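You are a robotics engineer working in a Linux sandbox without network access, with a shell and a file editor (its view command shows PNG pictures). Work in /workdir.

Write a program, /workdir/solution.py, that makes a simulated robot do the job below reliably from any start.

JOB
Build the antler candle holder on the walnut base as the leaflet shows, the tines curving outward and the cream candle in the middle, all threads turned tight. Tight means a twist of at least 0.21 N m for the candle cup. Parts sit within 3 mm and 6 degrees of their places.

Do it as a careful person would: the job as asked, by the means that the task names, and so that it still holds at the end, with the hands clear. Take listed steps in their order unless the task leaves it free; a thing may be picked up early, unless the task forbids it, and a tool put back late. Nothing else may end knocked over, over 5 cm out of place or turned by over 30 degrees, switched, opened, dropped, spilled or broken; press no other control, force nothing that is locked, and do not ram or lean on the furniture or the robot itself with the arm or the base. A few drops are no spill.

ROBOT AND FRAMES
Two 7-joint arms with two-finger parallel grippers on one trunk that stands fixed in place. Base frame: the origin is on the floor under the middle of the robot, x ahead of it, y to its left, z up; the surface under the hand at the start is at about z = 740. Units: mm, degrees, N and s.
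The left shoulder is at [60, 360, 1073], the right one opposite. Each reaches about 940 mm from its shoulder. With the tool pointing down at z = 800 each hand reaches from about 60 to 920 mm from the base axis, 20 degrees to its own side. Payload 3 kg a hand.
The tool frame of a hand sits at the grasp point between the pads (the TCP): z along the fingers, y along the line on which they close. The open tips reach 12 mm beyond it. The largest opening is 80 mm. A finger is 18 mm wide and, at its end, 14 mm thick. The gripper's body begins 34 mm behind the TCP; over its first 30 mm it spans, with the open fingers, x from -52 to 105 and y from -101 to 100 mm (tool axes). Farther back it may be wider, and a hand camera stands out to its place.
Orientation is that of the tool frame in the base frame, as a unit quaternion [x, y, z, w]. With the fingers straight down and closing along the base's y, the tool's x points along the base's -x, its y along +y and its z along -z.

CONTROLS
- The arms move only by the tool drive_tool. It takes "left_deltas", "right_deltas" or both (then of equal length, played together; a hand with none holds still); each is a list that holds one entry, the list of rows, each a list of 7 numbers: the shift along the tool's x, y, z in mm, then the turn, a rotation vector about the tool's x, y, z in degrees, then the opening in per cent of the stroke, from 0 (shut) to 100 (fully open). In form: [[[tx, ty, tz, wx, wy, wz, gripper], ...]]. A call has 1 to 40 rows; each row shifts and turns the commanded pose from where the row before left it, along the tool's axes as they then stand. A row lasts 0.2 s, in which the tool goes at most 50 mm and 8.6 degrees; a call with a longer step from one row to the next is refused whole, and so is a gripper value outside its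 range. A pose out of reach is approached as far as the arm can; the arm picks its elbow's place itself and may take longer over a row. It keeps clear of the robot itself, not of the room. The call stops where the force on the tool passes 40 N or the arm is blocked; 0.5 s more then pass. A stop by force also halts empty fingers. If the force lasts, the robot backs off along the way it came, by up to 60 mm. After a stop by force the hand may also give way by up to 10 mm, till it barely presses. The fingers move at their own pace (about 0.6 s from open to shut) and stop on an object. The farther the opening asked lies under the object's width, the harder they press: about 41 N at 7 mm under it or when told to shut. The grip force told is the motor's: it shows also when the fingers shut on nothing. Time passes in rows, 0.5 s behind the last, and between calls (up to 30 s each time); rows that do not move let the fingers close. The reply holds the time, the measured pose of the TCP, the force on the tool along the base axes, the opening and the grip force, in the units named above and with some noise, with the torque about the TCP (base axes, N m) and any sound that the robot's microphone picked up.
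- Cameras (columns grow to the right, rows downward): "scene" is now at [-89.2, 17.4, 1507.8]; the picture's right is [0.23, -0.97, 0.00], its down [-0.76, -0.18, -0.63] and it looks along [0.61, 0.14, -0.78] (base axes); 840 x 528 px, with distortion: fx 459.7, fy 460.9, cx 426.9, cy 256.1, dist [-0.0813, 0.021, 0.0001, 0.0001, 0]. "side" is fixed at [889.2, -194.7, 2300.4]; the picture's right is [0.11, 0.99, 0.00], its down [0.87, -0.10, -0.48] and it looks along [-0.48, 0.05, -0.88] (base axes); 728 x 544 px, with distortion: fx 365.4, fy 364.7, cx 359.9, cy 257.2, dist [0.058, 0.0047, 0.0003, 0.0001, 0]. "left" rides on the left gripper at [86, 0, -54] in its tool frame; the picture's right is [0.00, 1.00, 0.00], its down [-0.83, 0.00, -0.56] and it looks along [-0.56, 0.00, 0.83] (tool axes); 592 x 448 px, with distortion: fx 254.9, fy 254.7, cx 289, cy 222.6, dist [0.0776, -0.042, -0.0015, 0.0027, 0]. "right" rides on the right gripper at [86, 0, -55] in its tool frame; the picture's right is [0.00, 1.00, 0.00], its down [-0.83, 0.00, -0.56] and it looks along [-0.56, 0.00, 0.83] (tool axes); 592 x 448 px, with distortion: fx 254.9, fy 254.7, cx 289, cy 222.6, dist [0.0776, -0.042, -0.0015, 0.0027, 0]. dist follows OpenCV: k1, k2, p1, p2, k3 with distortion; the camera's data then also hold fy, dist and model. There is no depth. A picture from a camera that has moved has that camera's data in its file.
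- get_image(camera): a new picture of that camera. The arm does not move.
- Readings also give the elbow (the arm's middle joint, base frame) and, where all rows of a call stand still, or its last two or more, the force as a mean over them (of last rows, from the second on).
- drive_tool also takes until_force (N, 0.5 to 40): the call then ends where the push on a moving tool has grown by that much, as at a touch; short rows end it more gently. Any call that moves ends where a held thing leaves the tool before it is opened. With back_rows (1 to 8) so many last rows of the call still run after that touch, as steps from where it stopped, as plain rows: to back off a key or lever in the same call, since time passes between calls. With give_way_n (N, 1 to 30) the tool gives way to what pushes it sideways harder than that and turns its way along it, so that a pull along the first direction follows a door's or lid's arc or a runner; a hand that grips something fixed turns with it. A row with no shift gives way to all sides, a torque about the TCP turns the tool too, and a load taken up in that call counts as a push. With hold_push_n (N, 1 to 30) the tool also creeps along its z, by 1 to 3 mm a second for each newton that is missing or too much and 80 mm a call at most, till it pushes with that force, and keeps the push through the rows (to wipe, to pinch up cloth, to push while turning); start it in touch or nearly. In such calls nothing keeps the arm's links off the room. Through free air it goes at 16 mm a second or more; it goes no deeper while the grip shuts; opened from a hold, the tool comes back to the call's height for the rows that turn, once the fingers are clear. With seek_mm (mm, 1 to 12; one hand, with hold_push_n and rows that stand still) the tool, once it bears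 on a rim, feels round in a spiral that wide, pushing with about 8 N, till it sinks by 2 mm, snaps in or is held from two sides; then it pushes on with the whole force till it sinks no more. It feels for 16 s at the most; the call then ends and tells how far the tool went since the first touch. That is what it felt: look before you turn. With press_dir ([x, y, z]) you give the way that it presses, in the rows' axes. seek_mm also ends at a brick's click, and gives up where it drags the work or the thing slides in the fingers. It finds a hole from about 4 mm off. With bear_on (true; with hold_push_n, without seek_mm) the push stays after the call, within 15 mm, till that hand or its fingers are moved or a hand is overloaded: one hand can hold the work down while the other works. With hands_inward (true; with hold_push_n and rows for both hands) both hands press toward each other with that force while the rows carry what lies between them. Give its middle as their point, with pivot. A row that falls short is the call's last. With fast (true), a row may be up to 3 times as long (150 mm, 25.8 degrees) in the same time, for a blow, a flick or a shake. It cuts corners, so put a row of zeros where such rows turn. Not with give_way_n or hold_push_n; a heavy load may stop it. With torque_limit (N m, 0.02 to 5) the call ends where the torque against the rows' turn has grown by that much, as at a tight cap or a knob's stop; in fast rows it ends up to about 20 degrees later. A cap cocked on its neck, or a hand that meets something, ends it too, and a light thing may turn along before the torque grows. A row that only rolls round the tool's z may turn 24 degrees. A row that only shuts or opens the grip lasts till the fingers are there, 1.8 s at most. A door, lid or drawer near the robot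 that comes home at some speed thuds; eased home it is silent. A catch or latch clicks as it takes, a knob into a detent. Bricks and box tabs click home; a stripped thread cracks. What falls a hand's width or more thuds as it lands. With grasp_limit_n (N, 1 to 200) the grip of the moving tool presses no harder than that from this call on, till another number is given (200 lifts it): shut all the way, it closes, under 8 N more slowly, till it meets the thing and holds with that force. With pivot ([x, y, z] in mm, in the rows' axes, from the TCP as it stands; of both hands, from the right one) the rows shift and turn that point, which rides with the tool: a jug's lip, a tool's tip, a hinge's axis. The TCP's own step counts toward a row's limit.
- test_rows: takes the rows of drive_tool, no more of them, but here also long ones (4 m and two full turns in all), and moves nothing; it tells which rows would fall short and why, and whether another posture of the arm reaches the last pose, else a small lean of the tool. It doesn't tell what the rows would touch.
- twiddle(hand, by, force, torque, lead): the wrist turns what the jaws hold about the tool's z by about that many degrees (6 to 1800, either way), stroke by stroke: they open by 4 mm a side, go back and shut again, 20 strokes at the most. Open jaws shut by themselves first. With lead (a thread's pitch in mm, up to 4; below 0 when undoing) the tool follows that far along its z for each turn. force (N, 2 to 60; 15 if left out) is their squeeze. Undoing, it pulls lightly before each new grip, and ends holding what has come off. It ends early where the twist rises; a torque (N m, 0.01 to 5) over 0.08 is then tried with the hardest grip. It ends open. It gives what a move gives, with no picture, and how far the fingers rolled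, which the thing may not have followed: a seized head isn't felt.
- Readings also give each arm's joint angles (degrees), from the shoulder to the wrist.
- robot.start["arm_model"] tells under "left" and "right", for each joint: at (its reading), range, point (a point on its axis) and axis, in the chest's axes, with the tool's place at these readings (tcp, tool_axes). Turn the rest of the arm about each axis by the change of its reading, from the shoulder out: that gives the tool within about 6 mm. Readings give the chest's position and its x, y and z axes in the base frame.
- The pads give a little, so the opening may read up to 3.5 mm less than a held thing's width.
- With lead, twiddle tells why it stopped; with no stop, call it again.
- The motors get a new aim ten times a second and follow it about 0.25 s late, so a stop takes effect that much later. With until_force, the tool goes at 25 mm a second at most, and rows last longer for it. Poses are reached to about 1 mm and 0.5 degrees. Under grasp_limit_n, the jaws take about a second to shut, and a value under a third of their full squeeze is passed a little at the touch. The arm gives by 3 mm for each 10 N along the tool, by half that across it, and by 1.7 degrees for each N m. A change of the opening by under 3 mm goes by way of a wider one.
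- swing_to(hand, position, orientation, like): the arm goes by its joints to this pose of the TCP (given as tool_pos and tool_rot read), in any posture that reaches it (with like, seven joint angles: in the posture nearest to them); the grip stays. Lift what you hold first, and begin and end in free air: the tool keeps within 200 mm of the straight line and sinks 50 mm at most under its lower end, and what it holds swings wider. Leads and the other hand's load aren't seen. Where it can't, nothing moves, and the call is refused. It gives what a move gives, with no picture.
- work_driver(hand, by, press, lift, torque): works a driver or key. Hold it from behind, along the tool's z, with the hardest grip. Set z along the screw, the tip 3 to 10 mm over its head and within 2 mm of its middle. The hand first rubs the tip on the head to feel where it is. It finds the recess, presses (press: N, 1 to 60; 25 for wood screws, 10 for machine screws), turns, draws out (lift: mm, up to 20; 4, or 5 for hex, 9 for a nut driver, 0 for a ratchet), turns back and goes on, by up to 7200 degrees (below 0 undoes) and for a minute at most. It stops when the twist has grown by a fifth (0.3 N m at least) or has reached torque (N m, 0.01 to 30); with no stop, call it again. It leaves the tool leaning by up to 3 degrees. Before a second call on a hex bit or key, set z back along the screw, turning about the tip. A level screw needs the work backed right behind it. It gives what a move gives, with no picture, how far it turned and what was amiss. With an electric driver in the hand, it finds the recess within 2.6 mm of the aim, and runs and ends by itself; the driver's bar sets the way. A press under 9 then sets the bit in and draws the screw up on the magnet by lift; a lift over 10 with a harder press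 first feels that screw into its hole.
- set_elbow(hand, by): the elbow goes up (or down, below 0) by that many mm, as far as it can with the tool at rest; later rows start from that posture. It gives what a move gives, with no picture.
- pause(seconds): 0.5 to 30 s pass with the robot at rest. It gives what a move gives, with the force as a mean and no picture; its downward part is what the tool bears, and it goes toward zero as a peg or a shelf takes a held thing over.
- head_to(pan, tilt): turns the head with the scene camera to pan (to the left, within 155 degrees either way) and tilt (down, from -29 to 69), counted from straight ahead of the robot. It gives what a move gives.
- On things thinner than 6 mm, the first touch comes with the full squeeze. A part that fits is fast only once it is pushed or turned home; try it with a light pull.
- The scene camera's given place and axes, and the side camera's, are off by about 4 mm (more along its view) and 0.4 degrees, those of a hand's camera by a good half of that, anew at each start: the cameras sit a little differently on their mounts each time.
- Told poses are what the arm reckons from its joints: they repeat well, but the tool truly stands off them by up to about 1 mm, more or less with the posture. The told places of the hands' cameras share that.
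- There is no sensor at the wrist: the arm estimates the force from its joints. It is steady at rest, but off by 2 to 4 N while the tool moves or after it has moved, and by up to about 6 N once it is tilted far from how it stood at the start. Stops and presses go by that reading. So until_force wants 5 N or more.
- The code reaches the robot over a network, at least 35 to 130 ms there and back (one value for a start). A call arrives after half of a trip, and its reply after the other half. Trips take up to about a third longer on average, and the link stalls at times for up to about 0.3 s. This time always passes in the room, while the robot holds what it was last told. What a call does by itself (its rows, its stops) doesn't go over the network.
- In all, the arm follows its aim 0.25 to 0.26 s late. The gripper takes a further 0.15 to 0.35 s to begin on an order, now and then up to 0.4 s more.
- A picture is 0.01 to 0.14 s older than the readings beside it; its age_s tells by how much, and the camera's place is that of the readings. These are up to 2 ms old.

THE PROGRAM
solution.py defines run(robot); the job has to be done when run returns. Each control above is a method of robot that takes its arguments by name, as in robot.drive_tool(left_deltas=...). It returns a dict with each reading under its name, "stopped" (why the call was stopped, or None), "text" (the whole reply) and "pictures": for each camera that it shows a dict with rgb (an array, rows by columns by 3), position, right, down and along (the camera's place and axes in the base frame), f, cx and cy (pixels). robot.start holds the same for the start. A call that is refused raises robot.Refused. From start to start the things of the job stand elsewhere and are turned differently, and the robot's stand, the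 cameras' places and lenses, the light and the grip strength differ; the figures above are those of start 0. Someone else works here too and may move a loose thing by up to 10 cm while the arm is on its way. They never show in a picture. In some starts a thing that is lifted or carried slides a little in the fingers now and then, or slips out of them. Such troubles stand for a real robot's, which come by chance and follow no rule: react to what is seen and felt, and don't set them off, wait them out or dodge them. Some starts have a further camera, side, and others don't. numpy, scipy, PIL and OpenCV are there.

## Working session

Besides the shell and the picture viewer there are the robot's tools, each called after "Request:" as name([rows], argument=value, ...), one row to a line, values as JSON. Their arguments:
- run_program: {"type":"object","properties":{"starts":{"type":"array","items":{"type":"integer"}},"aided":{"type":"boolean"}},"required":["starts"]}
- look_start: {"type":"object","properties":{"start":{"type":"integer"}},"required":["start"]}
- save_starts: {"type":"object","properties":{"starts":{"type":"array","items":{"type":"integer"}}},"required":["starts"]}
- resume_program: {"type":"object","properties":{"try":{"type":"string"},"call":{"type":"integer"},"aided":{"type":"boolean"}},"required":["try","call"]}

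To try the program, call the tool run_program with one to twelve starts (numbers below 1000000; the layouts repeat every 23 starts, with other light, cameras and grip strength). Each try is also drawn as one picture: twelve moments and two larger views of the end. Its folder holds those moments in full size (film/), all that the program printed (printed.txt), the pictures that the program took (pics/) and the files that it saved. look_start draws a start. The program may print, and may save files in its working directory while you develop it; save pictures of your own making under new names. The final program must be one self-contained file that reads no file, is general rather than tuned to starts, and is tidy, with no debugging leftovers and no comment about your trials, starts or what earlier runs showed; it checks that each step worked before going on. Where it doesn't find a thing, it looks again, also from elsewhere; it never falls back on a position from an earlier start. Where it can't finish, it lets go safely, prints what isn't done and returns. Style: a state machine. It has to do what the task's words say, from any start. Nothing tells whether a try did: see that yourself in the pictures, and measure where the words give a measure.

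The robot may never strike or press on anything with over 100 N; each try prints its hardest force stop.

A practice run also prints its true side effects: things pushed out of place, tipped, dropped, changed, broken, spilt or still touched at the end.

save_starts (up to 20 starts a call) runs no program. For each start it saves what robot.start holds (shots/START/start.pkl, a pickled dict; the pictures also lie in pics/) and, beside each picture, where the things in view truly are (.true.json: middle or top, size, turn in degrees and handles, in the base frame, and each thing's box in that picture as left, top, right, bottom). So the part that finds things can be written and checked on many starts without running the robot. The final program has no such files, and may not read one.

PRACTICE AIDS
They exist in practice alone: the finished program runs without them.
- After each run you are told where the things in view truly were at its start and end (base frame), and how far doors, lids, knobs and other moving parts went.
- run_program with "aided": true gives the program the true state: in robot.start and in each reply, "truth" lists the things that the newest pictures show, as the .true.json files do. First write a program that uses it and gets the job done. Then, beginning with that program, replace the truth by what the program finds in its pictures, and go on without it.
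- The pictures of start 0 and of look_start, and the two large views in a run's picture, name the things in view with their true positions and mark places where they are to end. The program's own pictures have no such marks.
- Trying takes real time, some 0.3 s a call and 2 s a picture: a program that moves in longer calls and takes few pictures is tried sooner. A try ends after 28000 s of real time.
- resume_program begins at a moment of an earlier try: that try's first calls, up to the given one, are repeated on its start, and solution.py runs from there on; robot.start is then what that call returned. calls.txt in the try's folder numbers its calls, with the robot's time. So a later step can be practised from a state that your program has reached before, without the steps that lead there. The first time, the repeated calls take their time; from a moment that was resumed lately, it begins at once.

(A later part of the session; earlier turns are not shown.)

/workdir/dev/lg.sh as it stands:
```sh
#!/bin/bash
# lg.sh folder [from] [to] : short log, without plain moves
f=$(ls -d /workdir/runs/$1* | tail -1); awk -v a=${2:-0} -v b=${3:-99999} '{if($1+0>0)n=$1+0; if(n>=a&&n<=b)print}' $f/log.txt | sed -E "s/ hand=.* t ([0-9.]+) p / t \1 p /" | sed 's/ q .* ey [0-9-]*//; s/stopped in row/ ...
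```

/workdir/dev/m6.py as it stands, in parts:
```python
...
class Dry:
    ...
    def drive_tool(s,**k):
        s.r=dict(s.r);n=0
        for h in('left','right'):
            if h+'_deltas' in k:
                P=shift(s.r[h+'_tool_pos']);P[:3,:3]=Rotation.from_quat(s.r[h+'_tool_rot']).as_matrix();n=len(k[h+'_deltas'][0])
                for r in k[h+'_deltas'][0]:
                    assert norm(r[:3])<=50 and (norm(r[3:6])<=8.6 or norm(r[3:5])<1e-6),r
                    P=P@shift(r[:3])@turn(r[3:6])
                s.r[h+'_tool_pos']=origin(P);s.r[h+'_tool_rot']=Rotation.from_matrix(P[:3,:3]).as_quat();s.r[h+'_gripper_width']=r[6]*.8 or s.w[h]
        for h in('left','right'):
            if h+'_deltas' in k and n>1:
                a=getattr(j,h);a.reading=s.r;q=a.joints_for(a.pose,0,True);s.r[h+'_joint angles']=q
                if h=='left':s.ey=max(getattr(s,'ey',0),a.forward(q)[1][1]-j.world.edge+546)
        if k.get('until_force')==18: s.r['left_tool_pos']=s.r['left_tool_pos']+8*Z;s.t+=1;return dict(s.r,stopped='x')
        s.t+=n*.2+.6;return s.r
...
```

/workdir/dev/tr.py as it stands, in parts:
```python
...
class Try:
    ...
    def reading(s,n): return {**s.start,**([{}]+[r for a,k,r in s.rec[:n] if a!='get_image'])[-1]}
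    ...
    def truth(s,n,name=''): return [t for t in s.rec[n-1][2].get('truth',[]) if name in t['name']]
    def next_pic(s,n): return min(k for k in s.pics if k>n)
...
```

Request:
run_program(starts=[81,83,88,69,71,72,74,76,79,82,85,86], aided=true)

```text
start 81: the program ran to its end; ended at 1272 s after 716 calls; force stops 1, the hardest at 40 N; side effects: none; picture: runs/022_start81/film.png
truly, at the start (base frame, mm): walnut base middle [596.0, 84.0, 797.0], turned -85.0 degrees; knobbly antler crown middle [748.0, -157.0, 753.0], turned -143.0 degrees; antler sleeve middle [401.0, 28.0, 757.0], turned 37.0 degrees; drip pan middle [456.0, 132.0, 745.0], turned 179.0 degrees; candle middle [669.0, 370.0, 783.0], turned 90.0 degrees; antler sleeve middle [692.0, 78.0, 757.0], turned 94.0 degrees; drip pan middle [752.0, -44.0, 745.0], turned -85.0 degrees; candle middle [599.0, 370.0, 783.0], turned 90.0 degrees; antler sleeve middle [494.0, 17.0, 757.0], turned 64.0 degrees; drip pan middle [615.0, -183.0, 745.0], turned -111.0 degrees; candle middle [739.0, 370.0, 783.0], turned 90.0 degrees; antler tine middle [616.0, 282.0, 746.0], turned -85.0 degrees; antler tine middle [520.0, 406.0, 746.0], turned -74.0 degrees; antler tine middle [727.0, 525.0, 746.0], turned 59.0 degrees; antler tine middle [755.0, 319.0, 746.0], turned -107.0 degrees; candle cup middle [913.0, 364.0, 756.0], turned -95.0 degrees
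truly, at the end (base frame, mm): walnut base middle [598.0, 85.0, 797.0], turned -88.0 degrees; knobbly antler crown middle [598.0, 85.0, 793.0], turned -148.0 degrees; antler sleeve middle [598.0, 86.0, 823.0], turned -156.0 degrees; drip pan middle [595.0, 185.0, 819.0], turned -12.0 degrees; candle middle [595.0, 186.0, 870.0], turned -91.0 degrees; antler sleeve middle [600.0, -15.0, 797.0], turned -144.0 degrees; drip pan middle [598.0, 85.0, 845.0], turned -125.0 degrees; candle middle [598.0, 86.0, 896.0], turned 94.0 degrees; antler sleeve middle [595.0, 185.0, 797.0], turned 79.0 degrees; drip pan middle [601.0, -15.0, 819.0], turned 29.0 degrees; candle middle [601.0, -14.0, 870.0], turned -85.0 degrees; antler tine middle [561.0, 35.0, 809.0], turned 91.0 degrees; antler tine middle [638.0, 37.0, 809.0], turned -88.0 degrees; antler tine middle [557.0, 134.0, 809.0], turned 92.0 degrees; antler tine middle [635.0, 137.0, 809.0], turned -87.0 degrees; candle cup middle [598.0, 85.0, 859.0], turned -16.0 degrees
All done.
real 2248

start 83: the program ran to its end; ended at 1156 s after 647 calls; force stops 0; side effects: none; picture: runs/022_start83/film.png
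truly, at the start (base frame, mm): walnut base middle [648.0, 106.0, 797.0], turned -89.0 degrees; knobbly antler crown middle [803.0, -203.0, 753.0], turned -106.0 degrees; antler sleeve middle [520.0, -212.0, 757.0], turned 114.0 degrees; drip pan middle [695.0, -94.0, 745.0], turned -35.0 degrees; candle middle [669.0, 370.0, 783.0], turned 90.0 degrees; antler sleeve middle [468.0, 49.0, 757.0], turned 123.0 degrees; drip pan middle [597.0, -139.0, 745.0], turned 21.0 degrees; candle middle [541.0, 247.0, 778.0], turned 125.0 degrees; antler sleeve middle [546.0, 39.0, 757.0], turned -30.0 degrees; drip pan middle [505.0, -146.0, 745.0], turned -88.0 degrees; candle middle [788.0, 506.0, 778.0], turned -84.0 degrees; antler tine middle [479.0, 454.0, 746.0], turned 74.0 degrees; antler tine middle [474.0, 118.0, 746.0], turned -102.0 degrees; antler tine middle [703.0, 529.0, 746.0], turned -90.0 degrees; antler tine middle [815.0, 422.0, 746.0], turned 174.0 degrees; candle cup middle [740.0, 294.0, 756.0], turned -160.0 degrees
truly, at the end (base frame, mm): walnut base middle [648.0, 108.0, 797.0], turned -93.0 degrees; knobbly antler crown middle [649.0, 108.0, 793.0], turned 62.0 degrees; antler sleeve middle [653.0, 207.0, 797.0], turned -169.0 degrees; drip pan middle [648.0, 108.0, 845.0], turned 71.0 degrees; candle middle [644.0, 8.0, 870.0], turned 84.0 degrees; antler sleeve middle [648.0, 107.0, 823.0], turned 103.0 degrees; drip pan middle [653.0, 207.0, 819.0], turned 20.0 degrees; candle middle [648.0, 108.0, 896.0], turned 125.0 degrees; antler sleeve middle [644.0, 8.0, 797.0], turned 176.0 degrees; drip pan middle [644.0, 8.0, 819.0], turned 89.0 degrees; candle middle [653.0, 208.0, 870.0], turned 4.0 degrees; antler tine middle [689.0, 156.0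, 809.0], turned -94.0 degrees; antler tine middle [685.0, 56.0, 809.0], turned -92.0 degrees; antler tine middle [611.0, 159.0, 809.0], turned 88.0 degrees; antler tine middle [607.0, 59.0, 809.0], turned 88.0 degrees; candle cup middle [653.0, 207.0, 833.0], turned -5.0 degrees
All done.
real 2062

start 88: the program ran to its end; ended at 1500 s after 780 calls; force stops 0; side effects: none; picture: runs/022_start88/film.png
truly, at the start (base frame, mm): walnut base middle [592.0, 357.0, 797.0], turned -91.0 degrees; knobbly antler crown middle [761.0, 23.0, 753.0], turned -42.0 degrees; antler sleeve middle [379.0, 78.0, 757.0], turned -80.0 degrees; drip pan middle [559.0, 1.0, 745.0], turned 171.0 degrees; candle middle [681.0, 556.0, 783.0], turned 91.0 degrees; antler sleeve middle [511.0, 132.0, 757.0], turned 163.0 degrees; drip pan middle [618.0, 141.0, 745.0], turned 27.0 degrees; candle middle [611.0, 554.0, 783.0], turned 91.0 degrees; antler sleeve middle [844.0, 59.0, 757.0], turned -147.0 degrees; drip pan middle [756.0, 267.0, 745.0], turned -32.0 degrees; candle middle [751.0, 557.0, 783.0], turned 91.0 degrees; antler tine middle [467.0, 464.0, 746.0], turned 126.0 degrees; antler tine middle [371.0, 617.0, 746.0], turned 74.0 degrees; antler tine middle [803.0, 616.0, 746.0], turned -15.0 degrees; antler tine middle [774.0, 718.0, 746.0], turned -142.0 degrees; candle cup middle [767.0, 445.0, 756.0], turned -70.0 degrees
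truly, at the end (base frame, mm): walnut base middle [593.0, 356.0, 797.0], turned -95.0 degrees; knobbly antler crown middle [593.0, 356.0, 793.0], turned 103.0 degrees; antler sleeve middle [602.0, 455.0, 797.0], turned -50.0 degrees; drip pan middle [602.0, 455.0, 819.0], turned 18.0 degrees; candle middle [583.0, 256.0, 870.0], turned 92.0 degrees; antler sleeve middle [584.0, 257.0, 797.0], turned -67.0 degrees; drip pan middle [592.0, 357.0, 845.0], turned 148.0 degrees; candle middle [593.0, 356.0, 896.0], turned -127.0 degrees; antler sleeve middle [592.0, 357.0, 823.0], turned 58.0 degrees; drip pan middle [584.0, 256.0, 819.0], turned 143.0 degrees; candle middle [602.0, 456.0, 870.0], turned 80.0 degrees; antler tine middle [550.0, 310.0, 809.0], turned 85.0 degrees; antler tine middle [627.0, 303.0, 809.0], turned -96.0 degrees; antler tine middle [559.0, 409.0, 809.0], turned 85.0 degrees; antler tine middle [636.0, 403.0, 809.0], turned -94.0 degrees; candle cup middle [583.0, 257.0, 833.0], turned 53.0 degrees
All done.
real 2857

start 69: the program ran to its end; ended at 1358 s after 763 calls; force stops 0; side effects: none; picture: runs/022_start69/film.png
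truly, at the start (base frame, mm): walnut base middle [624.0, 117.0, 797.0], turned -90.0 degrees; knobbly antler crown middle [744.0, -186.0, 753.0], turned 103.0 degrees; antler sleeve middle [761.0, 120.0, 757.0], turned -1.0 degrees; drip pan middle [540.0, -114.0, 745.0], turned -68.0 degrees; candle middle [669.0, 370.0, 783.0], turned 90.0 degrees; antler sleeve middle [866.0, -157.0, 757.0], turned 159.0 degrees; drip pan middle [353.0, -5.0, 745.0], turned 91.0 degrees; candle middle [599.0, 370.0, 783.0], turned 90.0 degrees; antler sleeve middle [543.0, -212.0, 757.0], turned -150.0 degrees; drip pan middle [498.0, 72.0, 745.0], turned 77.0 degrees; candle middle [923.0, 381.0, 778.0], turned 170.0 degrees; antler tine middle [486.0, 199.0, 746.0], turned -89.0 degrees; antler tine middle [519.0, 495.0, 746.0], turned -129.0 degrees; antler tine middle [746.0, 249.0, 746.0], turned -127.0 degrees; antler tine middle [803.0, 291.0, 746.0], turned -142.0 degrees; candle cup middle [393.0, 188.0, 756.0], turned -50.0 degrees
truly, at the end (base frame, mm): walnut base middle [624.0, 117.0, 797.0], turned -93.0 degrees; knobbly antler crown middle [624.0, 116.0, 793.0], turned 134.0 degrees; antler sleeve middle [629.0, 216.0, 797.0], turned -58.0 degrees; drip pan middle [618.0, 17.0, 819.0], turned -73.0 degrees; candle middle [618.0, 17.0, 870.0], turned 86.0 degrees; antler sleeve middle [623.0, 117.0, 823.0], turned 42.0 degrees; drip pan middle [624.0, 117.0, 845.0], turned 70.0 degrees; candle middle [624.0, 117.0, 896.0], turned 88.0 degrees; antler sleeve middle [618.0, 16.0, 797.0], turned 54.0 degrees; drip pan middle [629.0, 216.0, 819.0], turned -107.0 degrees; candle middle [630.0, 216.0, 870.0], turned -95.0 degrees; antler tine middle [660.0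, 64.0, 809.0], turned -92.0 degrees; antler tine middle [665.0, 164.0, 809.0], turned -92.0 degrees; antler tine middle [582.0, 69.0, 809.0], turned 88.0 degrees; antler tine middle [588.0, 168.0, 809.0], turned 87.0 degrees; candle cup middle [624.0, 117.0, 859.0], turned -98.0 degrees
call 40 PICK: the crown slipped out of the fingers
call 65 PICK: the crown slipped out of the fingers
call 500 HAND_OVER: the tine slipped out of the fingers
All done.
real 2499

start 71: the program ran to its end; ended at 1287 s after 718 calls; force stops 0; side effects: none; picture: runs/022_start71/film.png
truly, at the start (base frame, mm): walnut base middle [471.0, 85.0, 797.0], turned -75.0 degrees; knobbly antler crown middle [703.0, -62.0, 753.0], turned 75.0 degrees; antler sleeve middle [507.0, -140.0, 757.0], turned -100.0 degrees; drip pan middle [761.0, -182.0, 745.0], turned -132.0 degrees; candle middle [669.0, 370.0, 783.0], turned 90.0 degrees; antler sleeve middle [617.0, 134.0, 757.0], turned 98.0 degrees; drip pan middle [495.0, -220.0, 745.0], turned -22.0 degrees; candle middle [599.0, 370.0, 783.0], turned 90.0 degrees; antler sleeve middle [721.0, 73.0, 757.0], turned -72.0 degrees; drip pan middle [617.0, -34.0, 745.0], turned -75.0 degrees; candle middle [739.0, 370.0, 783.0], turned 90.0 degrees; antler tine middle [474.0, 284.0, 746.0], turned 85.0 degrees; antler tine middle [478.0, 485.0, 746.0], turned 98.0 degrees; antler tine middle [777.0, 245.0, 746.0], turned 52.0 degrees; antler tine middle [645.0, 274.0, 746.0], turned -151.0 degrees; candle cup middle [834.0, 375.0, 756.0], turned -137.0 degrees
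truly, at the end (base frame, mm): walnut base middle [471.0, 84.0, 797.0], turned -79.0 degrees; knobbly antler crown middle [471.0, 84.0, 793.0], turned 91.0 degrees; antler sleeve middle [472.0, 84.0, 823.0], turned 147.0 degrees; drip pan middle [472.0, 84.0, 845.0], turned -57.0 degrees; candle middle [491.0, -14.0, 870.0], turned -79.0 degrees; antler sleeve middle [491.0, -14.0, 797.0], turned -46.0 degrees; drip pan middle [452.0, 181.0, 819.0], turned -25.0 degrees; candle middle [471.0, 84.0, 896.0], turned 107.0 degrees; antler sleeve middle [452.0, 181.0, 797.0], turned 147.0 degrees; drip pan middle [491.0, -15.0, 819.0], turned -79.0 degrees; candle middle [452.0, 182.0, 870.0], turned 98.0 degrees; antler tine middle [499.0, 141.0, 809.0], turned -78.0 degrees; antler tine middle [424.0, 126.0, 809.0], turned 102.0 degrees; antler tine middle [519.0, 43.0, 809.0], turned -76.0 degrees; antler tine middle [443.0, 27.0, 809.0], turned 102.0 degrees; candle cup middle [452.0, 182.0, 833.0], turned -132.0 degrees
call 76 PICK: the sleeve slipped out of the fingers
call 77 SURVEY: stopped (left hand): the held thing left the tool; the commanded pose is now the measured one
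All done.
real 2223

start 72: the program ran to its end; ended at 2054 s after 1425 calls; force stops 1, the hardest at 40 N; side effects: none; picture: runs/022_start72/film.png
truly, at the start (base frame, mm): walnut base middle [624.0, 117.0, 797.0], turned -90.0 degrees; knobbly antler crown middle [633.0, -181.0, 753.0], turned -26.0 degrees; antler sleeve middle [512.0, 17.0, 757.0], turned -47.0 degrees; drip pan middle [488.0, -91.0, 745.0], turned -134.0 degrees; candle middle [616.0, 334.0, 783.0], turned 90.0 degrees; antler sleeve middle [746.0, -24.0, 757.0], turned -48.0 degrees; drip pan middle [800.0, -136.0, 745.0], turned -104.0 degrees; candle middle [546.0, 334.0, 783.0], turned 90.0 degrees; antler sleeve middle [717.0, -209.0, 757.0], turned -113.0 degrees; drip pan middle [698.0, -102.0, 745.0], turned 168.0 degrees; candle middle [741.0, 277.0, 778.0], turned -160.0 degrees; antler tine middle [459.0, 477.0, 746.0], turned -101.0 degrees; antler tine middle [530.0, 243.0, 746.0], turned -144.0 degrees; antler tine middle [864.0, 429.0, 746.0], turned -51.0 degrees; antler tine middle [726.0, 498.0, 746.0], turned -11.0 degrees; candle cup middle [765.0, 119.0, 756.0], turned -73.0 degrees
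truly, at the end (base frame, mm): walnut base middle [651.0, 78.0, 797.0], turned -100.0 degrees; knobbly antler crown middle [651.0, 78.0, 793.0], turned 13.0 degrees; antler sleeve middle [633.0, -20.0, 797.0], turned 77.0 degrees; drip pan middle [633.0, -21.0, 819.0], turned 34.0 degrees; candle middle [616.0, 334.0, 783.0], turned 90.0 degrees; antler sleeve middle [668.0, 176.0, 797.0], turned 154.0 degrees; drip pan middle [651.0, 78.0, 845.0], turned 179.0 degrees; candle middle [546.0, 334.0, 783.0], turned 90.0 degrees; antler sleeve middle [651.0, 78.0, 823.0], turned 131.0 degrees; drip pan middle [669.0, 176.0, 819.0], turned 160.0 degrees; candle middle [741.0, 277.0, 778.0], turned -160.0 degrees; antler tine middle [459.0, 477.0, 746.0], turned -101.0 degrees; antler tine middle [510.0, 248.0, 746.0], turned -152.0 degrees; antler tine middle [864.0, 429.0, 746.0], turned -51.0 degrees; antler tine middle [726.0, 498.0, 746.0], turned -11.0 degrees; candle cup middle [633.0, -21.0, 833.0], turned -132.0 degrees
call 19 PICK: the crown is not where it was
call 337 SCREW: the cup is not on its stud
call 474 INSERT: the cup does not find its seat
call 618 INSERT: the cup does not find its seat
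call 760 INSERT: the cup does not find its seat
call 904 INSERT: the cup does not find its seat
call 1049 INSERT: the cup does not find its seat
call 1195 INSERT: the cup does not find its seat
call 1338 INSERT: the cup does not find its seat
call 1425 CHECK: the cup is not in its seat
quit, left 9
real 5495

start 74: the program ran to its end; ended at 1401 s after 776 calls; force stops 0; side effects: none; picture: runs/022_start74/film.png
truly, at the start (base frame, mm): walnut base middle [649.0, 142.0, 797.0], turned -91.0 degrees; knobbly antler crown middle [568.0, -83.0, 753.0], turned -104.0 degrees; antler sleeve middle [518.0, -9.0, 757.0], turned 40.0 degrees; drip pan middle [440.0, 157.0, 745.0], turned -153.0 degrees; candle middle [603.0, 346.0, 783.0], turned 90.0 degrees; antler sleeve middle [789.0, 126.0, 757.0], turned 71.0 degrees; drip pan middle [452.0, -222.0, 745.0], turned 57.0 degrees; candle middle [533.0, 346.0, 783.0], turned 90.0 degrees; antler sleeve middle [754.0, -176.0, 757.0], turned -169.0 degrees; drip pan middle [656.0, -126.0, 745.0], turned 57.0 degrees; candle middle [791.0, 416.0, 778.0], turned -160.0 degrees; antler tine middle [547.0, 126.0, 746.0], turned -36.0 degrees; antler tine middle [470.0, 351.0, 746.0], turned -17.0 degrees; antler tine middle [877.0, 408.0, 746.0], turned 156.0 degrees; antler tine middle [796.0, 525.0, 746.0], turned 36.0 degrees; candle cup middle [748.0, 207.0, 756.0], turned 122.0 degrees
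truly, at the end (base frame, mm): walnut base middle [648.0, 139.0, 797.0], turned -94.0 degrees; knobbly antler crown middle [648.0, 140.0, 793.0], turned 73.0 degrees; antler sleeve middle [641.0, 39.0, 797.0], turned -125.0 degrees; drip pan middle [648.0, 139.0, 845.0], turned -66.0 degrees; candle middle [642.0, 39.0, 870.0], turned -98.0 degrees; antler sleeve middle [654.0, 239.0, 797.0], turned -83.0 degrees; drip pan middle [641.0, 39.0, 819.0], turned 102.0 degrees; candle middle [648.0, 139.0, 896.0], turned 73.0 degrees; antler sleeve middle [648.0, 139.0, 823.0], turned -151.0 degrees; drip pan middle [654.0, 238.0, 819.0], turned 58.0 degrees; candle middle [654.0, 239.0, 870.0], turned 20.0 degrees; antler tine middle [684.0, 87.0, 809.0], turned -91.0 degrees; antler tine middle [613.0, 191.0, 809.0], turned 87.0 degrees; antler tine middle [606.0, 91.0, 809.0], turned 87.0 degrees; antler tine middle [690.0, 187.0, 809.0], turned -92.0 degrees; candle cup middle [642.0, 39.0, 833.0], turned -76.0 degrees
call 551 PICK: the tine slipped out of the fingers
All done.
real 2529

start 76: the program ran to its end; ended at 1141 s after 646 calls; force stops 0; side effects: none; picture: runs/022_start76/film.png
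truly, at the start (base frame, mm): walnut base middle [624.0, 167.0, 797.0], turned -90.0 degrees; knobbly antler crown middle [647.0, -24.0, 753.0], turned 164.0 degrees; antler sleeve middle [745.0, -35.0, 757.0], turned 32.0 degrees; drip pan middle [412.0, 38.0, 745.0], turned -19.0 degrees; candle middle [669.0, 420.0, 783.0], turned 90.0 degrees; antler sleeve middle [609.0, -109.0, 757.0], turned 13.0 degrees; drip pan middle [508.0, 100.0, 745.0], turned 81.0 degrees; candle middle [599.0, 420.0, 783.0], turned 90.0 degrees; antler sleeve middle [377.0, -104.0, 757.0], turned -60.0 degrees; drip pan middle [457.0, -74.0, 745.0], turned 155.0 degrees; candle middle [739.0, 420.0, 783.0], turned 90.0 degrees; antler tine middle [501.0, 247.0, 746.0], turned 167.0 degrees; antler tine middle [560.0, 502.0, 747.0], turned 47.0 degrees; antler tine middle [759.0, 297.0, 746.0], turned 154.0 degrees; antler tine middle [877.0, 463.0, 746.0], turned 166.0 degrees; candle cup middle [558.0, 349.0, 756.0], turned -132.0 degrees
truly, at the end (base frame, mm): walnut base middle [623.0, 165.0, 797.0], turned -93.0 degrees; knobbly antler crown middle [623.0, 165.0, 793.0], turned -89.0 degrees; antler sleeve middle [628.0, 265.0, 797.0], turned -169.0 degrees; drip pan middle [623.0, 165.0, 845.0], turned -37.0 degrees; candle middle [628.0, 265.0, 870.0], turned -95.0 degrees; antler sleeve middle [618.0, 65.0, 797.0], turned 0.0 degrees; drip pan middle [618.0, 65.0, 819.0], turned -115.0 degrees; candle middle [623.0, 166.0, 896.0], turned -91.0 degrees; antler sleeve middle [623.0, 166.0, 823.0], turned 144.0 degrees; drip pan middle [628.0, 265.0, 819.0], turned 155.0 degrees; candle middle [618.0, 65.0, 870.0], turned -78.0 degrees; antler tine middle [659.0,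 114.0, 809.0], turned -92.0 degrees; antler tine middle [587.0, 217.0, 809.0], turned 86.0 degrees; antler tine middle [582.0, 117.0, 809.0], turned 88.0 degrees; antler tine middle [664.0, 214.0, 809.0], turned -91.0 degrees; candle cup middle [623.0, 165.0, 859.0], turned -65.0 degrees
All done.
real 2146

start 79: the program ran to its end; ended at 1144 s after 656 calls; force stops 0; side effects: none; picture: runs/022_start79/film.png
truly, at the start (base frame, mm): walnut base middle [618.0, 165.0, 797.0], turned -91.0 degrees; knobbly antler crown middle [699.0, -100.0, 753.0], turned -26.0 degrees; antler sleeve middle [567.0, -48.0, 757.0], turned -110.0 degrees; drip pan middle [614.0, -160.0, 745.0], turned -18.0 degrees; candle middle [669.0, 420.0, 783.0], turned 90.0 degrees; antler sleeve middle [715.0, -22.0, 757.0], turned 32.0 degrees; drip pan middle [475.0, -47.0, 745.0], turned 30.0 degrees; candle middle [599.0, 420.0, 783.0], turned 90.0 degrees; antler sleeve middle [718.0, 49.0, 757.0], turned 4.0 degrees; drip pan middle [499.0, 168.0, 745.0], turned 161.0 degrees; candle middle [739.0, 420.0, 783.0], turned 90.0 degrees; antler tine middle [494.0, 338.0, 746.0], turned 91.0 degrees; antler tine middle [696.0, 545.0, 746.0], turned 88.0 degrees; antler tine middle [733.0, 318.0, 746.0], turned 12.0 degrees; antler tine middle [798.0, 351.0, 746.0], turned -47.0 degrees; candle cup middle [729.0, 184.0, 756.0], turned -169.0 degrees
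truly, at the end (base frame, mm): walnut base middle [618.0, 167.0, 797.0], turned -94.0 degrees; knobbly antler crown middle [619.0, 167.0, 793.0], turned 109.0 degrees; antler sleeve middle [613.0, 68.0, 797.0], turned -148.0 degrees; drip pan middle [625.0, 266.0, 819.0], turned -141.0 degrees; candle middle [625.0, 267.0, 870.0], turned -97.0 degrees; antler sleeve middle [619.0, 167.0, 823.0], turned 32.0 degrees; drip pan middle [612.0, 68.0, 819.0], turned 9.0 degrees; candle middle [618.0, 167.0, 896.0], turned -100.0 degrees; antler sleeve middle [625.0, 266.0, 797.0], turned 10.0 degrees; drip pan middle [618.0, 167.0, 845.0], turned 127.0 degrees; candle middle [612.0, 67.0, 870.0], turned 89.0 degrees; antler tine middle [654.0, 114.0, 809.0], turned -94.0 degrees; antler tine middle [660.0, 215.0, 809.0], turned -92.0 degrees; antler tine middle [576.0, 120.0, 809.0], turned 86.0 degrees; antler tine middle [583.0, 219.0, 809.0], turned 86.0 degrees; candle cup middle [612.0, 67.0, 833.0], turned -11.0 degrees
All done.
real 2154

start 82: the program ran to its end; ended at 1179 s after 688 calls; force stops 0; side effects: none; picture: runs/022_start82/film.png
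truly, at the start (base frame, mm): walnut base middle [624.0, 117.0, 797.0], turned -90.0 degrees; knobbly antler crown middle [514.0, -295.0, 753.0], turned -176.0 degrees; antler sleeve middle [667.0, -193.0, 757.0], turned 51.0 degrees; drip pan middle [576.0, -96.0, 745.0], turned 114.0 degrees; candle middle [669.0, 370.0, 783.0], turned 90.0 degrees; antler sleeve middle [515.0, 61.0, 757.0], turned 179.0 degrees; drip pan middle [491.0, 133.0, 745.0], turned 44.0 degrees; candle middle [599.0, 370.0, 783.0], turned 90.0 degrees; antler sleeve middle [426.0, 22.0, 757.0], turned -73.0 degrees; drip pan middle [858.0, -169.0, 745.0], turned -131.0 degrees; candle middle [853.0, 370.0, 778.0], turned -42.0 degrees; antler tine middle [482.0, 253.0, 746.0], turned 72.0 degrees; antler tine middle [432.0, 402.0, 746.0], turned 159.0 degrees; antler tine middle [744.0, 310.0, 746.0], turned 49.0 degrees; antler tine middle [774.0, 494.0, 746.0], turned 42.0 degrees; candle cup middle [620.0, 502.0, 756.0], turned 46.0 degrees
truly, at the end (base frame, mm): walnut base middle [624.0, 119.0, 797.0], turned -93.0 degrees; knobbly antler crown middle [624.0, 119.0, 793.0], turned 77.0 degrees; antler sleeve middle [624.0, 119.0, 823.0], turned 86.0 degrees; drip pan middle [620.0, 18.0, 819.0], turned 96.0 degrees; candle middle [619.0, 19.0, 870.0], turned -98.0 degrees; antler sleeve middle [619.0, 19.0, 797.0], turned 102.0 degrees; drip pan middle [629.0, 218.0, 819.0], turned 58.0 degrees; candle middle [625.0, 119.0, 896.0], turned 90.0 degrees; antler sleeve middle [629.0, 218.0, 797.0], turned 65.0 degrees; drip pan middle [624.0, 119.0, 845.0], turned -88.0 degrees; candle middle [629.0, 218.0, 870.0], turned 44.0 degrees; antler tine middle [660.0, 67.0, 809.0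], turned -93.0 degrees; antler tine middle [583.0, 71.0, 809.0], turned 88.0 degrees; antler tine middle [665.0, 167.0, 809.0], turned -93.0 degrees; antler tine middle [588.0, 170.0, 809.0], turned 89.0 degrees; candle cup middle [624.0, 119.0, 859.0], turned 113.0 degrees
call 93 PICK: the sleeve is not where it was
All done.
real 2061

start 85: the program ran to its end; ended at 1276 s after 718 calls; force stops 0; side effects: none; picture: runs/022_start85/film.png
truly, at the start (base frame, mm): walnut base middle [609.0, 105.0, 797.0], turned -91.0 degrees; knobbly antler crown middle [806.0, -190.0, 753.0], turned -48.0 degrees; antler sleeve middle [442.0, -33.0, 757.0], turned -101.0 degrees; drip pan middle [446.0, 52.0, 745.0], turned 132.0 degrees; candle middle [589.0, 419.0, 783.0], turned 86.0 degrees; antler sleeve middle [752.0, -62.0, 757.0], turned 68.0 degrees; drip pan middle [494.0, -213.0, 745.0], turned -173.0 degrees; candle middle [519.0, 424.0, 783.0], turned 86.0 degrees; antler sleeve middle [652.0, -88.0, 757.0], turned -144.0 degrees; drip pan middle [669.0, -197.0, 745.0], turned 35.0 degrees; candle middle [659.0, 415.0, 783.0], turned 86.0 degrees; antler tine middle [445.0, 199.0, 746.0], turned 76.0 degrees; antler tine middle [567.0, 297.0, 746.0], turned -98.0 degrees; antler tine middle [719.0, 406.0, 746.0], turned 147.0 degrees; antler tine middle [755.0, 196.0, 746.0], turned 141.0 degrees; candle cup middle [701.0, 176.0, 756.0], turned -4.0 degrees
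truly, at the end (base frame, mm): walnut base middle [608.0, 103.0, 797.0], turned -96.0 degrees; knobbly antler crown middle [608.0, 103.0, 793.0], turned -135.0 degrees; antler sleeve middle [620.0, 202.0, 797.0], turned -91.0 degrees; drip pan middle [620.0, 202.0, 819.0], turned -23.0 degrees; candle middle [620.0, 203.0, 870.0], turned 60.0 degrees; antler sleeve middle [609.0, 103.0, 823.0], turned -129.0 degrees; drip pan middle [598.0, 4.0, 819.0], turned -177.0 degrees; candle middle [609.0, 103.0, 896.0], turned 62.0 degrees; antler sleeve middle [598.0, 4.0, 797.0], turned -88.0 degrees; drip pan middle [609.0, 104.0, 845.0], turned -149.0 degrees; candle middle [597.0, 4.0, 870.0], turned -114.0 degrees; antler tine middle [642.0, 49.0, 809.0], turned -97.0 degrees; antler tine middle [564.0, 58.0, 809.0], turned 83.0 degrees; antler tine middle [576.0, 157.0, 809.0], turned 84.0 degrees; antler tine middle [652.0, 148.0, 809.0], turned -96.0 degrees; candle cup middle [597.0, 4.0, 833.0], turned -31.0 degrees
All done.
real 2244

start 86: the program ran to its end; ended at 1243 s after 697 calls; force stops 0; side effects: none; picture: runs/022_start86/film.png
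truly, at the start (base frame, mm): walnut base middle [597.0, 197.0, 797.0], turned -174.0 degrees; knobbly antler crown middle [782.0, -61.0, 753.0], turned 106.0 degrees; antler sleeve middle [822.0, -153.0, 757.0], turned 13.0 degrees; drip pan middle [647.0, -13.0, 745.0], turned -6.0 degrees; candle middle [719.0, 420.0, 783.0], turned 90.0 degrees; antler sleeve middle [900.0, -115.0, 757.0], turned -62.0 degrees; drip pan middle [630.0, 78.0, 745.0], turned 49.0 degrees; candle middle [649.0, 420.0, 783.0], turned 90.0 degrees; antler sleeve middle [678.0, -127.0, 757.0], turned -128.0 degrees; drip pan middle [778.0, 76.0, 745.0], turned -54.0 degrees; candle middle [789.0, 420.0, 783.0], turned 90.0 degrees; antler tine middle [408.0, 397.0, 746.0], turned 52.0 degrees; antler tine middle [525.0, 515.0, 746.0], turned -119.0 degrees; antler tine middle [793.0, 560.0, 746.0], turned 138.0 degrees; antler tine middle [906.0, 455.0, 746.0], turned 122.0 degrees; candle cup middle [605.0, 339.0, 756.0], turned 31.0 degrees
truly, at the end (base frame, mm): walnut base middle [594.0, 196.0, 797.0], turned -178.0 degrees; knobbly antler crown middle [594.0, 196.0, 793.0], turned 31.0 degrees; antler sleeve middle [693.0, 201.0, 797.0], turned 102.0 degrees; drip pan middle [694.0, 201.0, 819.0], turned -96.0 degrees; candle middle [494.0, 193.0, 870.0], turned 7.0 degrees; antler sleeve middle [594.0, 196.0, 823.0], turned 39.0 degrees; drip pan middle [494.0, 192.0, 819.0], turned 84.0 degrees; candle middle [594.0, 196.0, 896.0], turned -2.0 degrees; antler sleeve middle [494.0, 193.0, 797.0], turned -134.0 degrees; drip pan middle [594.0, 196.0, 845.0], turned -137.0 degrees; candle middle [694.0, 201.0, 870.0], turned 6.0 degrees; antler tine middle [546.0, 156.0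, 809.0], turned -176.0 degrees; antler tine middle [645.0, 160.0, 809.0], turned -178.0 degrees; antler tine middle [542.0, 233.0, 809.0], turned 4.0 degrees; antler tine middle [642.0, 238.0, 809.0], turned 1.0 degrees; candle cup middle [594.0, 196.0, 859.0], turned 73.0 degrees
All done.
real 2160
```

```bash
cd /workdir/dev; grep '^==' ../runs/022_start72/log.txt | awk '$(NF-2)>170 && $(NF-2)<480' | cut -c1-50 | tr '\n' ';'; echo; ./lg.sh 022_start72 290 345 all | cut -c1-140; grep -n 'passed its limit' ../runs/022_start81/log.txt | cut -c1-60
```

```text
== mount left 12 pan call 172 real 596;== insert left 12 pan call 176 real 607;== check left 12 pan call 182 real 624;== choose left 11 pan call 184 real 627;== pick left 11 pan call 184 real 627;== set_down left 11 pan call 194 real 646;== choose left 11 pan call 202 real 671;== pick left 11 pan call 202 real 671;== mount left 11 pan call 210 real 691;== insert left 11 pan call 213 real 704;== check left 11 pan call 218 real 723;== choose left 10 cup call 220 real 726;== pick left 10 cup call 220 real 726;== mount left 10 cup call 228 real 744;== insert left 10 cup call 231 real 755;== screw left 10 cup call 234 real 765;== check left 10 cup call 276 real 982;== choose left 9 cup call 278 real 985;== pick left 9 cup call 278 real 986;== mount left 9 cup call 287 real 1005;== insert left 9 cup call 290 real 1021;== screw left 9 cup call 293 real 1031;== recover left 9 cup call 337 real 1287;== choose left 9 cup call 339 real 1291;== survey left 9 cup call 339 real 1291;== choose left 9 cup call 356 real 1333;== pick left 9 cup call 356 real 1333;== mount left 9 cup call 364 real 1359;== insert left 9 cup call 367 real 1373;== recover left 9 cup call 474 real 1816;== set_down left 9 cup call 475 real 1820;
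290 pic left
 best cup #0 0.80 moved [-1. 0.3 0.2] turn [-0. -0.1 -0. ]
 fit base 0.65 at [626.3 134.9 778. ] moved [1.2 -1.1 0. ] turn [-0. -0. 0.1]
== insert left 9 cup call 290 real 1021
291 l 5 until_for=7.0 t 506.6 p [627.7 214.9 859.4] F [1 0 -2] w 29.4 24
292 l 2 t 507.6 p [627.5 214.9 858.4] F [0 0 -2] w 29.4 24
293 l 5 until_for=8.0 t 509.3 p [627.3 214.9 847.7] F [0 1 0] w 29.4 24 STOP 5 (left hand): force changed by as much as was asked
== screw left 9 cup call 293 real 1031
294 l 1 t 510.5 p [627.3 214.9 847.7] F [0 1 0] w 40.6 0
295 l 10 t 513.0 p [627.6 215.1 847.4] F [0 1 0] w 40.6 0
296 l 1 grasp_lim=8.0 t 515.0 p [627.3 215.3 847.3] F [0 1 0] w 30.4 8
297 l 9 t 517.4 p [626.5 214.8 846.7] F [-4 1 0] w 30.4 7
298 l 1 t 518.3 p [627.4 214.9 846.8] F [0 1 0] w 40.3 0
299 l 9 t 520.7 p [627.4 214.9 847.1] F [1 1 0] w 40.3 0
300 l 1 grasp_lim=8.0 t 522.4 p [627. 215. 846.9] F [-2 1 2] w 29.8 7
301 l 9 t 524.8 p [626.7 214.8 846.3] F [-4 1 1] w 29.8 7
302 l 1 t 526.3 p [626.8 214.9 846.4] F [-1 2 0] w 41.0 0
303 l 9 t 528.7 p [627.3 214.4 845.5] F [0 2 0] w 41.0 0
304 l 1 grasp_lim=8.0 t 530.4 p [627. 215.2 845.7] F [-3 2 1] w 29.4 7
305 l 9 t 532.8 p [626.6 215. 845.1] F [-4 1 0] w 29.4 7
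306 l 1 t 534.0 p [627.8 215.2 845.1] F [-1 1 0] w 40.3 0
307 l 9 t 536.5 p [627.5 214.4 844.9] F [0 0 -2] w 40.3 0
308 l 1 grasp_lim=8.0 t 539.0 p [627.4 215.2 844.4] F [-1 3 -1] w 30.1 7
309 l 9 t 542.6 p [627.1 214.7 844.3] F [0 1 0] w 29.4 6
310 l 1 t 543.6 p [627.2 214.7 843.3] F [0 1 -1] w 40.3 0
311 l 9 t 546.1 p [627.2 213.9 843.5] F [0 0 -1] w 40.3 0
312 l 1 grasp_lim=8.0 t 547.8 p [627.7 215.1 843.7] F [1 1 -1] w 29.8 8
313 l 9 t 550.2 p [627.3 215.1 843. ] F [1 3 0] w 29.4 7
314 l 1 t 551.3 p [627.3 214.9 843. ] F [0 1 0] w 40.3 0
315 l 9 t 553.7 p [627.6 214.2 842.8] F [0 1 0] w 40.3 0
316 l 1 grasp_lim=8.0 t 555.4 p [627.2 214.3 843.1] F [-3 1 0] w 29.8 7
317 l 9 t 557.8 p [627.8 215.1 842.2] F [0 2 0] w 29.4 7
318 l 1 t 559.0 p [627.8 215. 842.2] F [0 0 -1] w 40.3 0
319 l 9 t 561.3 p [627.7 215.6 842.2] F [-1 2 -1] w 40.3 0
320 l 1 grasp_lim=8.0 t 563.1 p [627.4 214.7 842.1] F [0 2 -1] w 29.8 7
321 l 9 t 565.4 p [626.3 214.8 841.1] F [-2 3 1] w 29.8 8
322 l 1 t 566.6 p [627.6 214.2 841.1] F [0 0 0] w 40.6 0
323 l 9 t 568.9 p [627.2 215.5 840.9] F [1 0 0] w 40.6 0
324 l 1 grasp_lim=8.0 t 570.9 p [627.6 214.1 841.1] F [0 0 0] w 29.4 7
325 l 9 t 573.7 p [628.7 211.3 842.1] F [3 -4 1] w 22.1 7
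326 l 1 t 575.7 p [629.4 211. 842.6] F [-1 1 0] w 40.0 0
327 l 5 t 577.3 p [626.7 217.9 840.3] F [-4 7 2] w 40.3 0
328 l 1 grasp_lim=200 t 578.6 p [627.7 215.4 840.4] F [0 3 -1] w 0.0 19
329 l 3 hold_push=6.0 t 579.8 p [628.3 215.8 838.6] F [-1 6 4] w 0.0 18
330 l 16 torque_li=0.34 t 583.5 p [627.5 214.1 837.2] F [1 -1 3] w 0.0 18
331 l 1 t 584.6 p [627.2 215.5 837.4] F [1 1 -1] w 21.4 0 STOP 1 (left hand): force passed its limit at 40 N (the readings are from after th
332 l 1 grasp_lim=200 t 585.5 p [628. 215.3 837.5] F [0 1 0] w 0.0 17
333 l 3 hold_push=6.0 t 586.7 p [628. 215.2 837.3] F [-2 2 6] w 0.0 17
334 l 16 torque_li=0.24 t 590.4 p [628.7 213.1 837.4] F [-1 -4 5] w 0.0 17
335 l 1 t 592.0 p [628.6 213.3 837.4] F [-1 0 0] w 40.0 0
336 l 7 t 594.0 p [627.3 214.7 836.9] F [-2 1 5] w 40.3 0
337 l 1 grasp_lim=8.0 t 597.2 p [627.8 215.3 835.6] F [-1 2 1] w 0.0 10
!! Setback('the cup is not on its stud')
== recover left 9 cup call 337 real 1287
338 l 4 t 598.6 p [628.1 215.6 856.3] F [1 0 0] w 0.0 9
339 l 4 t 599.9 p [627.9 215.4 901.9] F [-1 1 0] w 0.0 9
== choose left 9 cup call 339 real 1291
== survey left 9 cup call 339 real 1291
340 l swi 0 t 602.5 p [439.3 376. 1000.1] F [1 0 0] w 0.0 9
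341 r swi 0 t 604.4 p [498.6 -283.7 1034.9] F [0 1 2] w 79.7 0
342 l swi 0 t 606.4 p [498.6 135.5 1034.9] F [-1 2 0] w 0.0 10
343 l 1 t 608.4 p [498.6 135.7 1034.6] F [-1 2 1] w 80.0 0
344 pic left
345 pic right
407:293 l dri 5 t 514.9 p [590.5 185.2 837.4] F [ 0 -2 -1] T
```

```bash
cd /workdir/dev; cat > s1.py <<'E'
from tr import *
for f in sorted(glob.glob('/workdir/runs/022_start*')):
    T=Try(os.path.basename(f))
    for n,S in sorted(T.snaps.items()):
        if S['state']!='SCREW':continue
        end=T.next_pic(n);o=[]
        for i in range(n,end-1):
            a,k,r=T.rec[i]
            if k.get('grasp_limit_n')==8 and T.rec[i+1][0]=='drive_tool':
                r2=T.rec[i+1][2];o.append('%d/%d'%(100*r2['left_torque'][2],norm(r2['left_contact_force'][:2])))
            if 'torque_limit' in k: o.append('T'+(r['stopped'] or ' - - - -').split()[3])
        print(f[-2:],n,*o)
E
python s1.py; ./lg.sh 022_start81 282 298 all | cut -c1-120
```

```text
69 268 3/3 14/3 2/2 6/2 -4/3 -2/2 -6/5 -5/3 T3 T2
69 337 6/2 5/2 7/1 7/3 10/3 19/5 3/2 5/4 T- T5
69 396 4/4 14/3 16/2 11/2 17/3 4/1 10/0 2/4 T14 T3
71 241 19/6 14/2 14/4 2/5 -1/4 17/4 15/3 -20/1 T- T6
71 302 17/4 15/3 7/4 13/4 16/0 8/2 3/4 13/3 T9 T10
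71 376 12/0 15/1 3/0 18/1 16/0 17/1 6/0 21/4 T6 T3
72 234 4/1 -10/5 -4/3 -1/3 7/4 8/4 4/1 11/1 T3 T2
72 293 11/3 3/4 9/4 2/1 0/2 -5/2 5/3 9/4 T- T- 3/1
72 1378 -6/1 -4/1 4/2 4/1 -7/2 -12/3 -2/2 -4/2 T8 T3
74 190 5/2 11/1 14/1 24/2 33/2 23/1 21/1 8/1 T16 T3
74 251 20/2 27/3 39/3 25/4 17/3 13/3 12/2 25/2 T16 T3
74 346 9/4 14/4 27/4 14/3 9/4 19/2 14/4 24/4 T12 T7
76 175 4/3 0/3 -7/3 8/3 -5/4 9/3 -14/2 -7/5 T3 T2
76 234 1/4 1/4 -6/5 3/2 11/4 9/2 2/3 -1/2 T2 T3
76 294 12/6 12/4 -4/3 6/4 11/3 -4/5 15/3 14/2 T3 T2
79 170 -7/4 -4/4 -9/5 -6/5 -2/1 -7/4 10/4 13/4 T12 T3
79 229 -5/2 -3/3 -1/3 -4/3 0/4 -6/6 -5/3 -9/2 T3 T3
79 307 -3/3 -3/3 -3/4 -6/1 -2/3 -1/3 4/3 -5/1 T3 T2
81 199 -12/2 -4/4 8/3 -13/2 -7/2 -20/4 -11/3 -22/1 T- T11
81 259 -10/2 -10/1 -18/2 -17/3 -10/2 -14/0 -12/4 -39/0 T9 T3
81 351 -14/6 -26/3 -8/4 -18/4 -16/4 -16/2 -23/3 -11/0 T- T4
82 231 12/1 0/2 -4/2 7/1 4/2 -2/2 6/1 15/6 T3 T2
82 290 14/2 6/1 10/2 8/3 10/1 1/3 -2/0 9/4 T3 T2
82 349 12/3 4/4 12/4 0/4 9/3 -2/4 10/3 7/3 T3 T3
83 181 7/2 6/1 -4/1 9/2 12/1 3/4 24/3 21/3 T2 T2
83 241 4/0 16/1 22/0 11/2 15/4 18/0 7/4 8/3 T3 T3
83 299 23/3 16/0 18/3 -7/3 19/0 17/1 6/4 26/4 T3 T2
85 224 5/1 -10/0 10/0 9/2 5/1 8/3 17/4 -3/1 T3 T3
85 285 0/3 18/4 5/3 8/5 2/2 2/3 -1/3 7/5 T3 T3
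85 360 1/1 10/3 17/4 1/5 6/2 3/3 -2/0 17/5 T- T3
86 227 -10/2 -1/1 -3/1 -8/2 -26/1 -7/1 -28/3 -23/5 T9 T3
86 286 -40/2 -16/2 -12/1 -23/3 -24/2 -9/1 -26/3 -35/3 T5 T3
86 345 -23/4 -10/3 12/5 -20/6 -12/3 -31/5 -10/0 -31/1 T3 T2
88 195 -10/3 0/2 -4/2 -1/2 -7/3 -5/1 2/2 0/6 T3 T2
88 255 4/4 -5/2 -2/3 -13/2 -11/2 -9/3 -6/2 -3/2 T2 T2
88 314 -5/3 -7/5 -7/6 -6/4 -3/5 -3/3 19/6 -12/4 T2 T3
282 l 1 grasp_lim=8.0 t 494.4 p [590.6 184.7 839.8] F [-1 -3 -1] w 30.4 8
283 l 9 t 496.8 p [590. 184.6 839.1] F [1 1 -2] w 30.4 8
284 l 1 t 498.1 p [589.9 184.6 839. ] F [0 -3 -2] w 41.4 0
285 l 9 t 500.4 p [590.3 184.8 839. ] F [1 -1 0] w 41.4 0
286 l 1 grasp_lim=8.0 t 502.2 p [590.4 184.8 838.9] F [2 -1 0] w 30.0 8
287 l 9 t 504.6 p [589.9 184.7 837.8] F [-5 -1 0] w 30.0 9
288 l 1 t 505.8 p [591.3 184.9 837.4] F [0 0 -1] w 41.0 0
289 l 9 t 508.1 p [591. 185. 837.5] F [0 0 -3] w 41.0 0
290 l 1 grasp_lim=8.0 t 510.1 p [590.8 185.3 837.5] F [-1 -1 0] w 30.4 9
291 l 9 t 512.4 p [590.4 185. 837.4] F [0 0 -1] w 30.4 8
292 l 1 t 513.6 p [590.2 184.9 837.3] F [1 -1 2] w 41.0 0
293 l 5 t 514.9 p [590.5 185.2 837.4] F [0 -2 -1] w 41.0 0 STOP 4 (left hand): force passed its limit at 40 N (the readi
294 l 1 grasp_lim=200 t 516.2 p [590.8 184.9 837.6] F [1 -1 1] w 30.0 29
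295 l 3 hold_push=6.0 t 517.4 p [590.6 184.9 837.6] F [-3 0 6] w 30.0 29
296 l 16 torque_li=0.34 t 521.0 p [590.3 184.7 837.3] F [2 -1 2] w 29.3 30 STOP 9 (left hand): the torque grew by the am
297 l 1 t 522.4 p [590.3 184.7 837.3] F [0 -2 0] w 41.0 0
298 l 1 grasp_lim=200 t 523.6 p [590.1 184.7 837.4] F [-3 -2 1] w 29.3 29
```

```bash
cd /workdir/dev; cat > s2.py <<'E'
from tr import *
for f in sorted(glob.glob('/workdir/runs/02[12]_start*')):
    T=Try(os.path.basename(f))
    for n,S in sorted(T.snaps.items()):
        if S['state']!='SCREW':continue
        b=T.next_pic(n);a=max(k for k in T.pics if k<=n)
        c0,c1,b0,b1=T.truth(a,'cup'),T.truth(b,'cup'),T.truth(a,'base')[0],T.truth(b,'base')[0]
        z=[T.reading(k)['left_tool_pos'][2] for k in (n,b-2)]
        if c0 and c1 and c0[0]['centre'][2]-c1[0]['centre'][2]>10:
            print(f[-2:],n,'turned %.0f'%((c0[0]['yaw']-c1[0]['yaw']-b0['yaw']+b1['yaw'])%360),'base',np.subtract(b1['centre'],b0['centre'])[:2],b1['yaw']-b0['yaw'],z)
E
python s2.py
```

```text
47 357 turned 21 base [0. 1.] -1.0 [875.2, 866.7]
50 274 turned 20 base [-1. -1.] -1.0 [847.9, 840.3]
52 260 turned 19 base [0. 0.] -1.0 [848.1, 841.1]
54 192 turned 20 base [ 0. -2.] -1.0 [848.0, 837.8]
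55 233 turned 19 base [-1. -3.] -1.0 [848.4, 839.9]
57 281 turned 22 base [0. 1.] -2.0 [873.1, 865.6]
60 231 turned 20 base [-2. -2.] 0.0 [847.5, 839.4]
61 189 turned 20 base [ 1. -1.] -1.0 [847.2, 839.8]
64 301 turned 20 base [0. 1.] -1.0 [848.3, 840.4]
65 237 turned 21 base [ 0. -1.] -1.0 [847.7, 839.8]
66 195 turned 19 base [-1. -2.] -1.0 [848.0, 838.6]
69 396 turned 27 base [0. 1.] -1.0 [873.4, 863.0]
71 302 turned 19 base [-1. -1.] -1.0 [847.6, 840.0]
72 234 turned 20 base [ 1. -1.] -1.0 [847.9, 837.7]
74 190 turned 18 base [ 0. -1.] -1.0 [847.0, 839.0]
76 294 turned 21 base [ 0. -1.] -1.0 [873.8, 866.3]
79 170 turned 20 base [1. 1.] 0.0 [848.5, 840.7]
81 351 turned 22 base [2. 0.] -1.0 [873.8, 865.9]
82 349 turned 21 base [0. 1.] -1.0 [873.9, 864.0]
83 241 turned 21 base [-1.  0.] -1.0 [848.1, 837.8]
85 224 turned 21 base [0. 0.] -2.0 [848.3, 837.6]
86 345 turned 22 base [-1.  0.] -3.0 [874.4, 866.4]
88 195 turned 22 base [1. 2.] -1.0 [848.0, 838.4]
```

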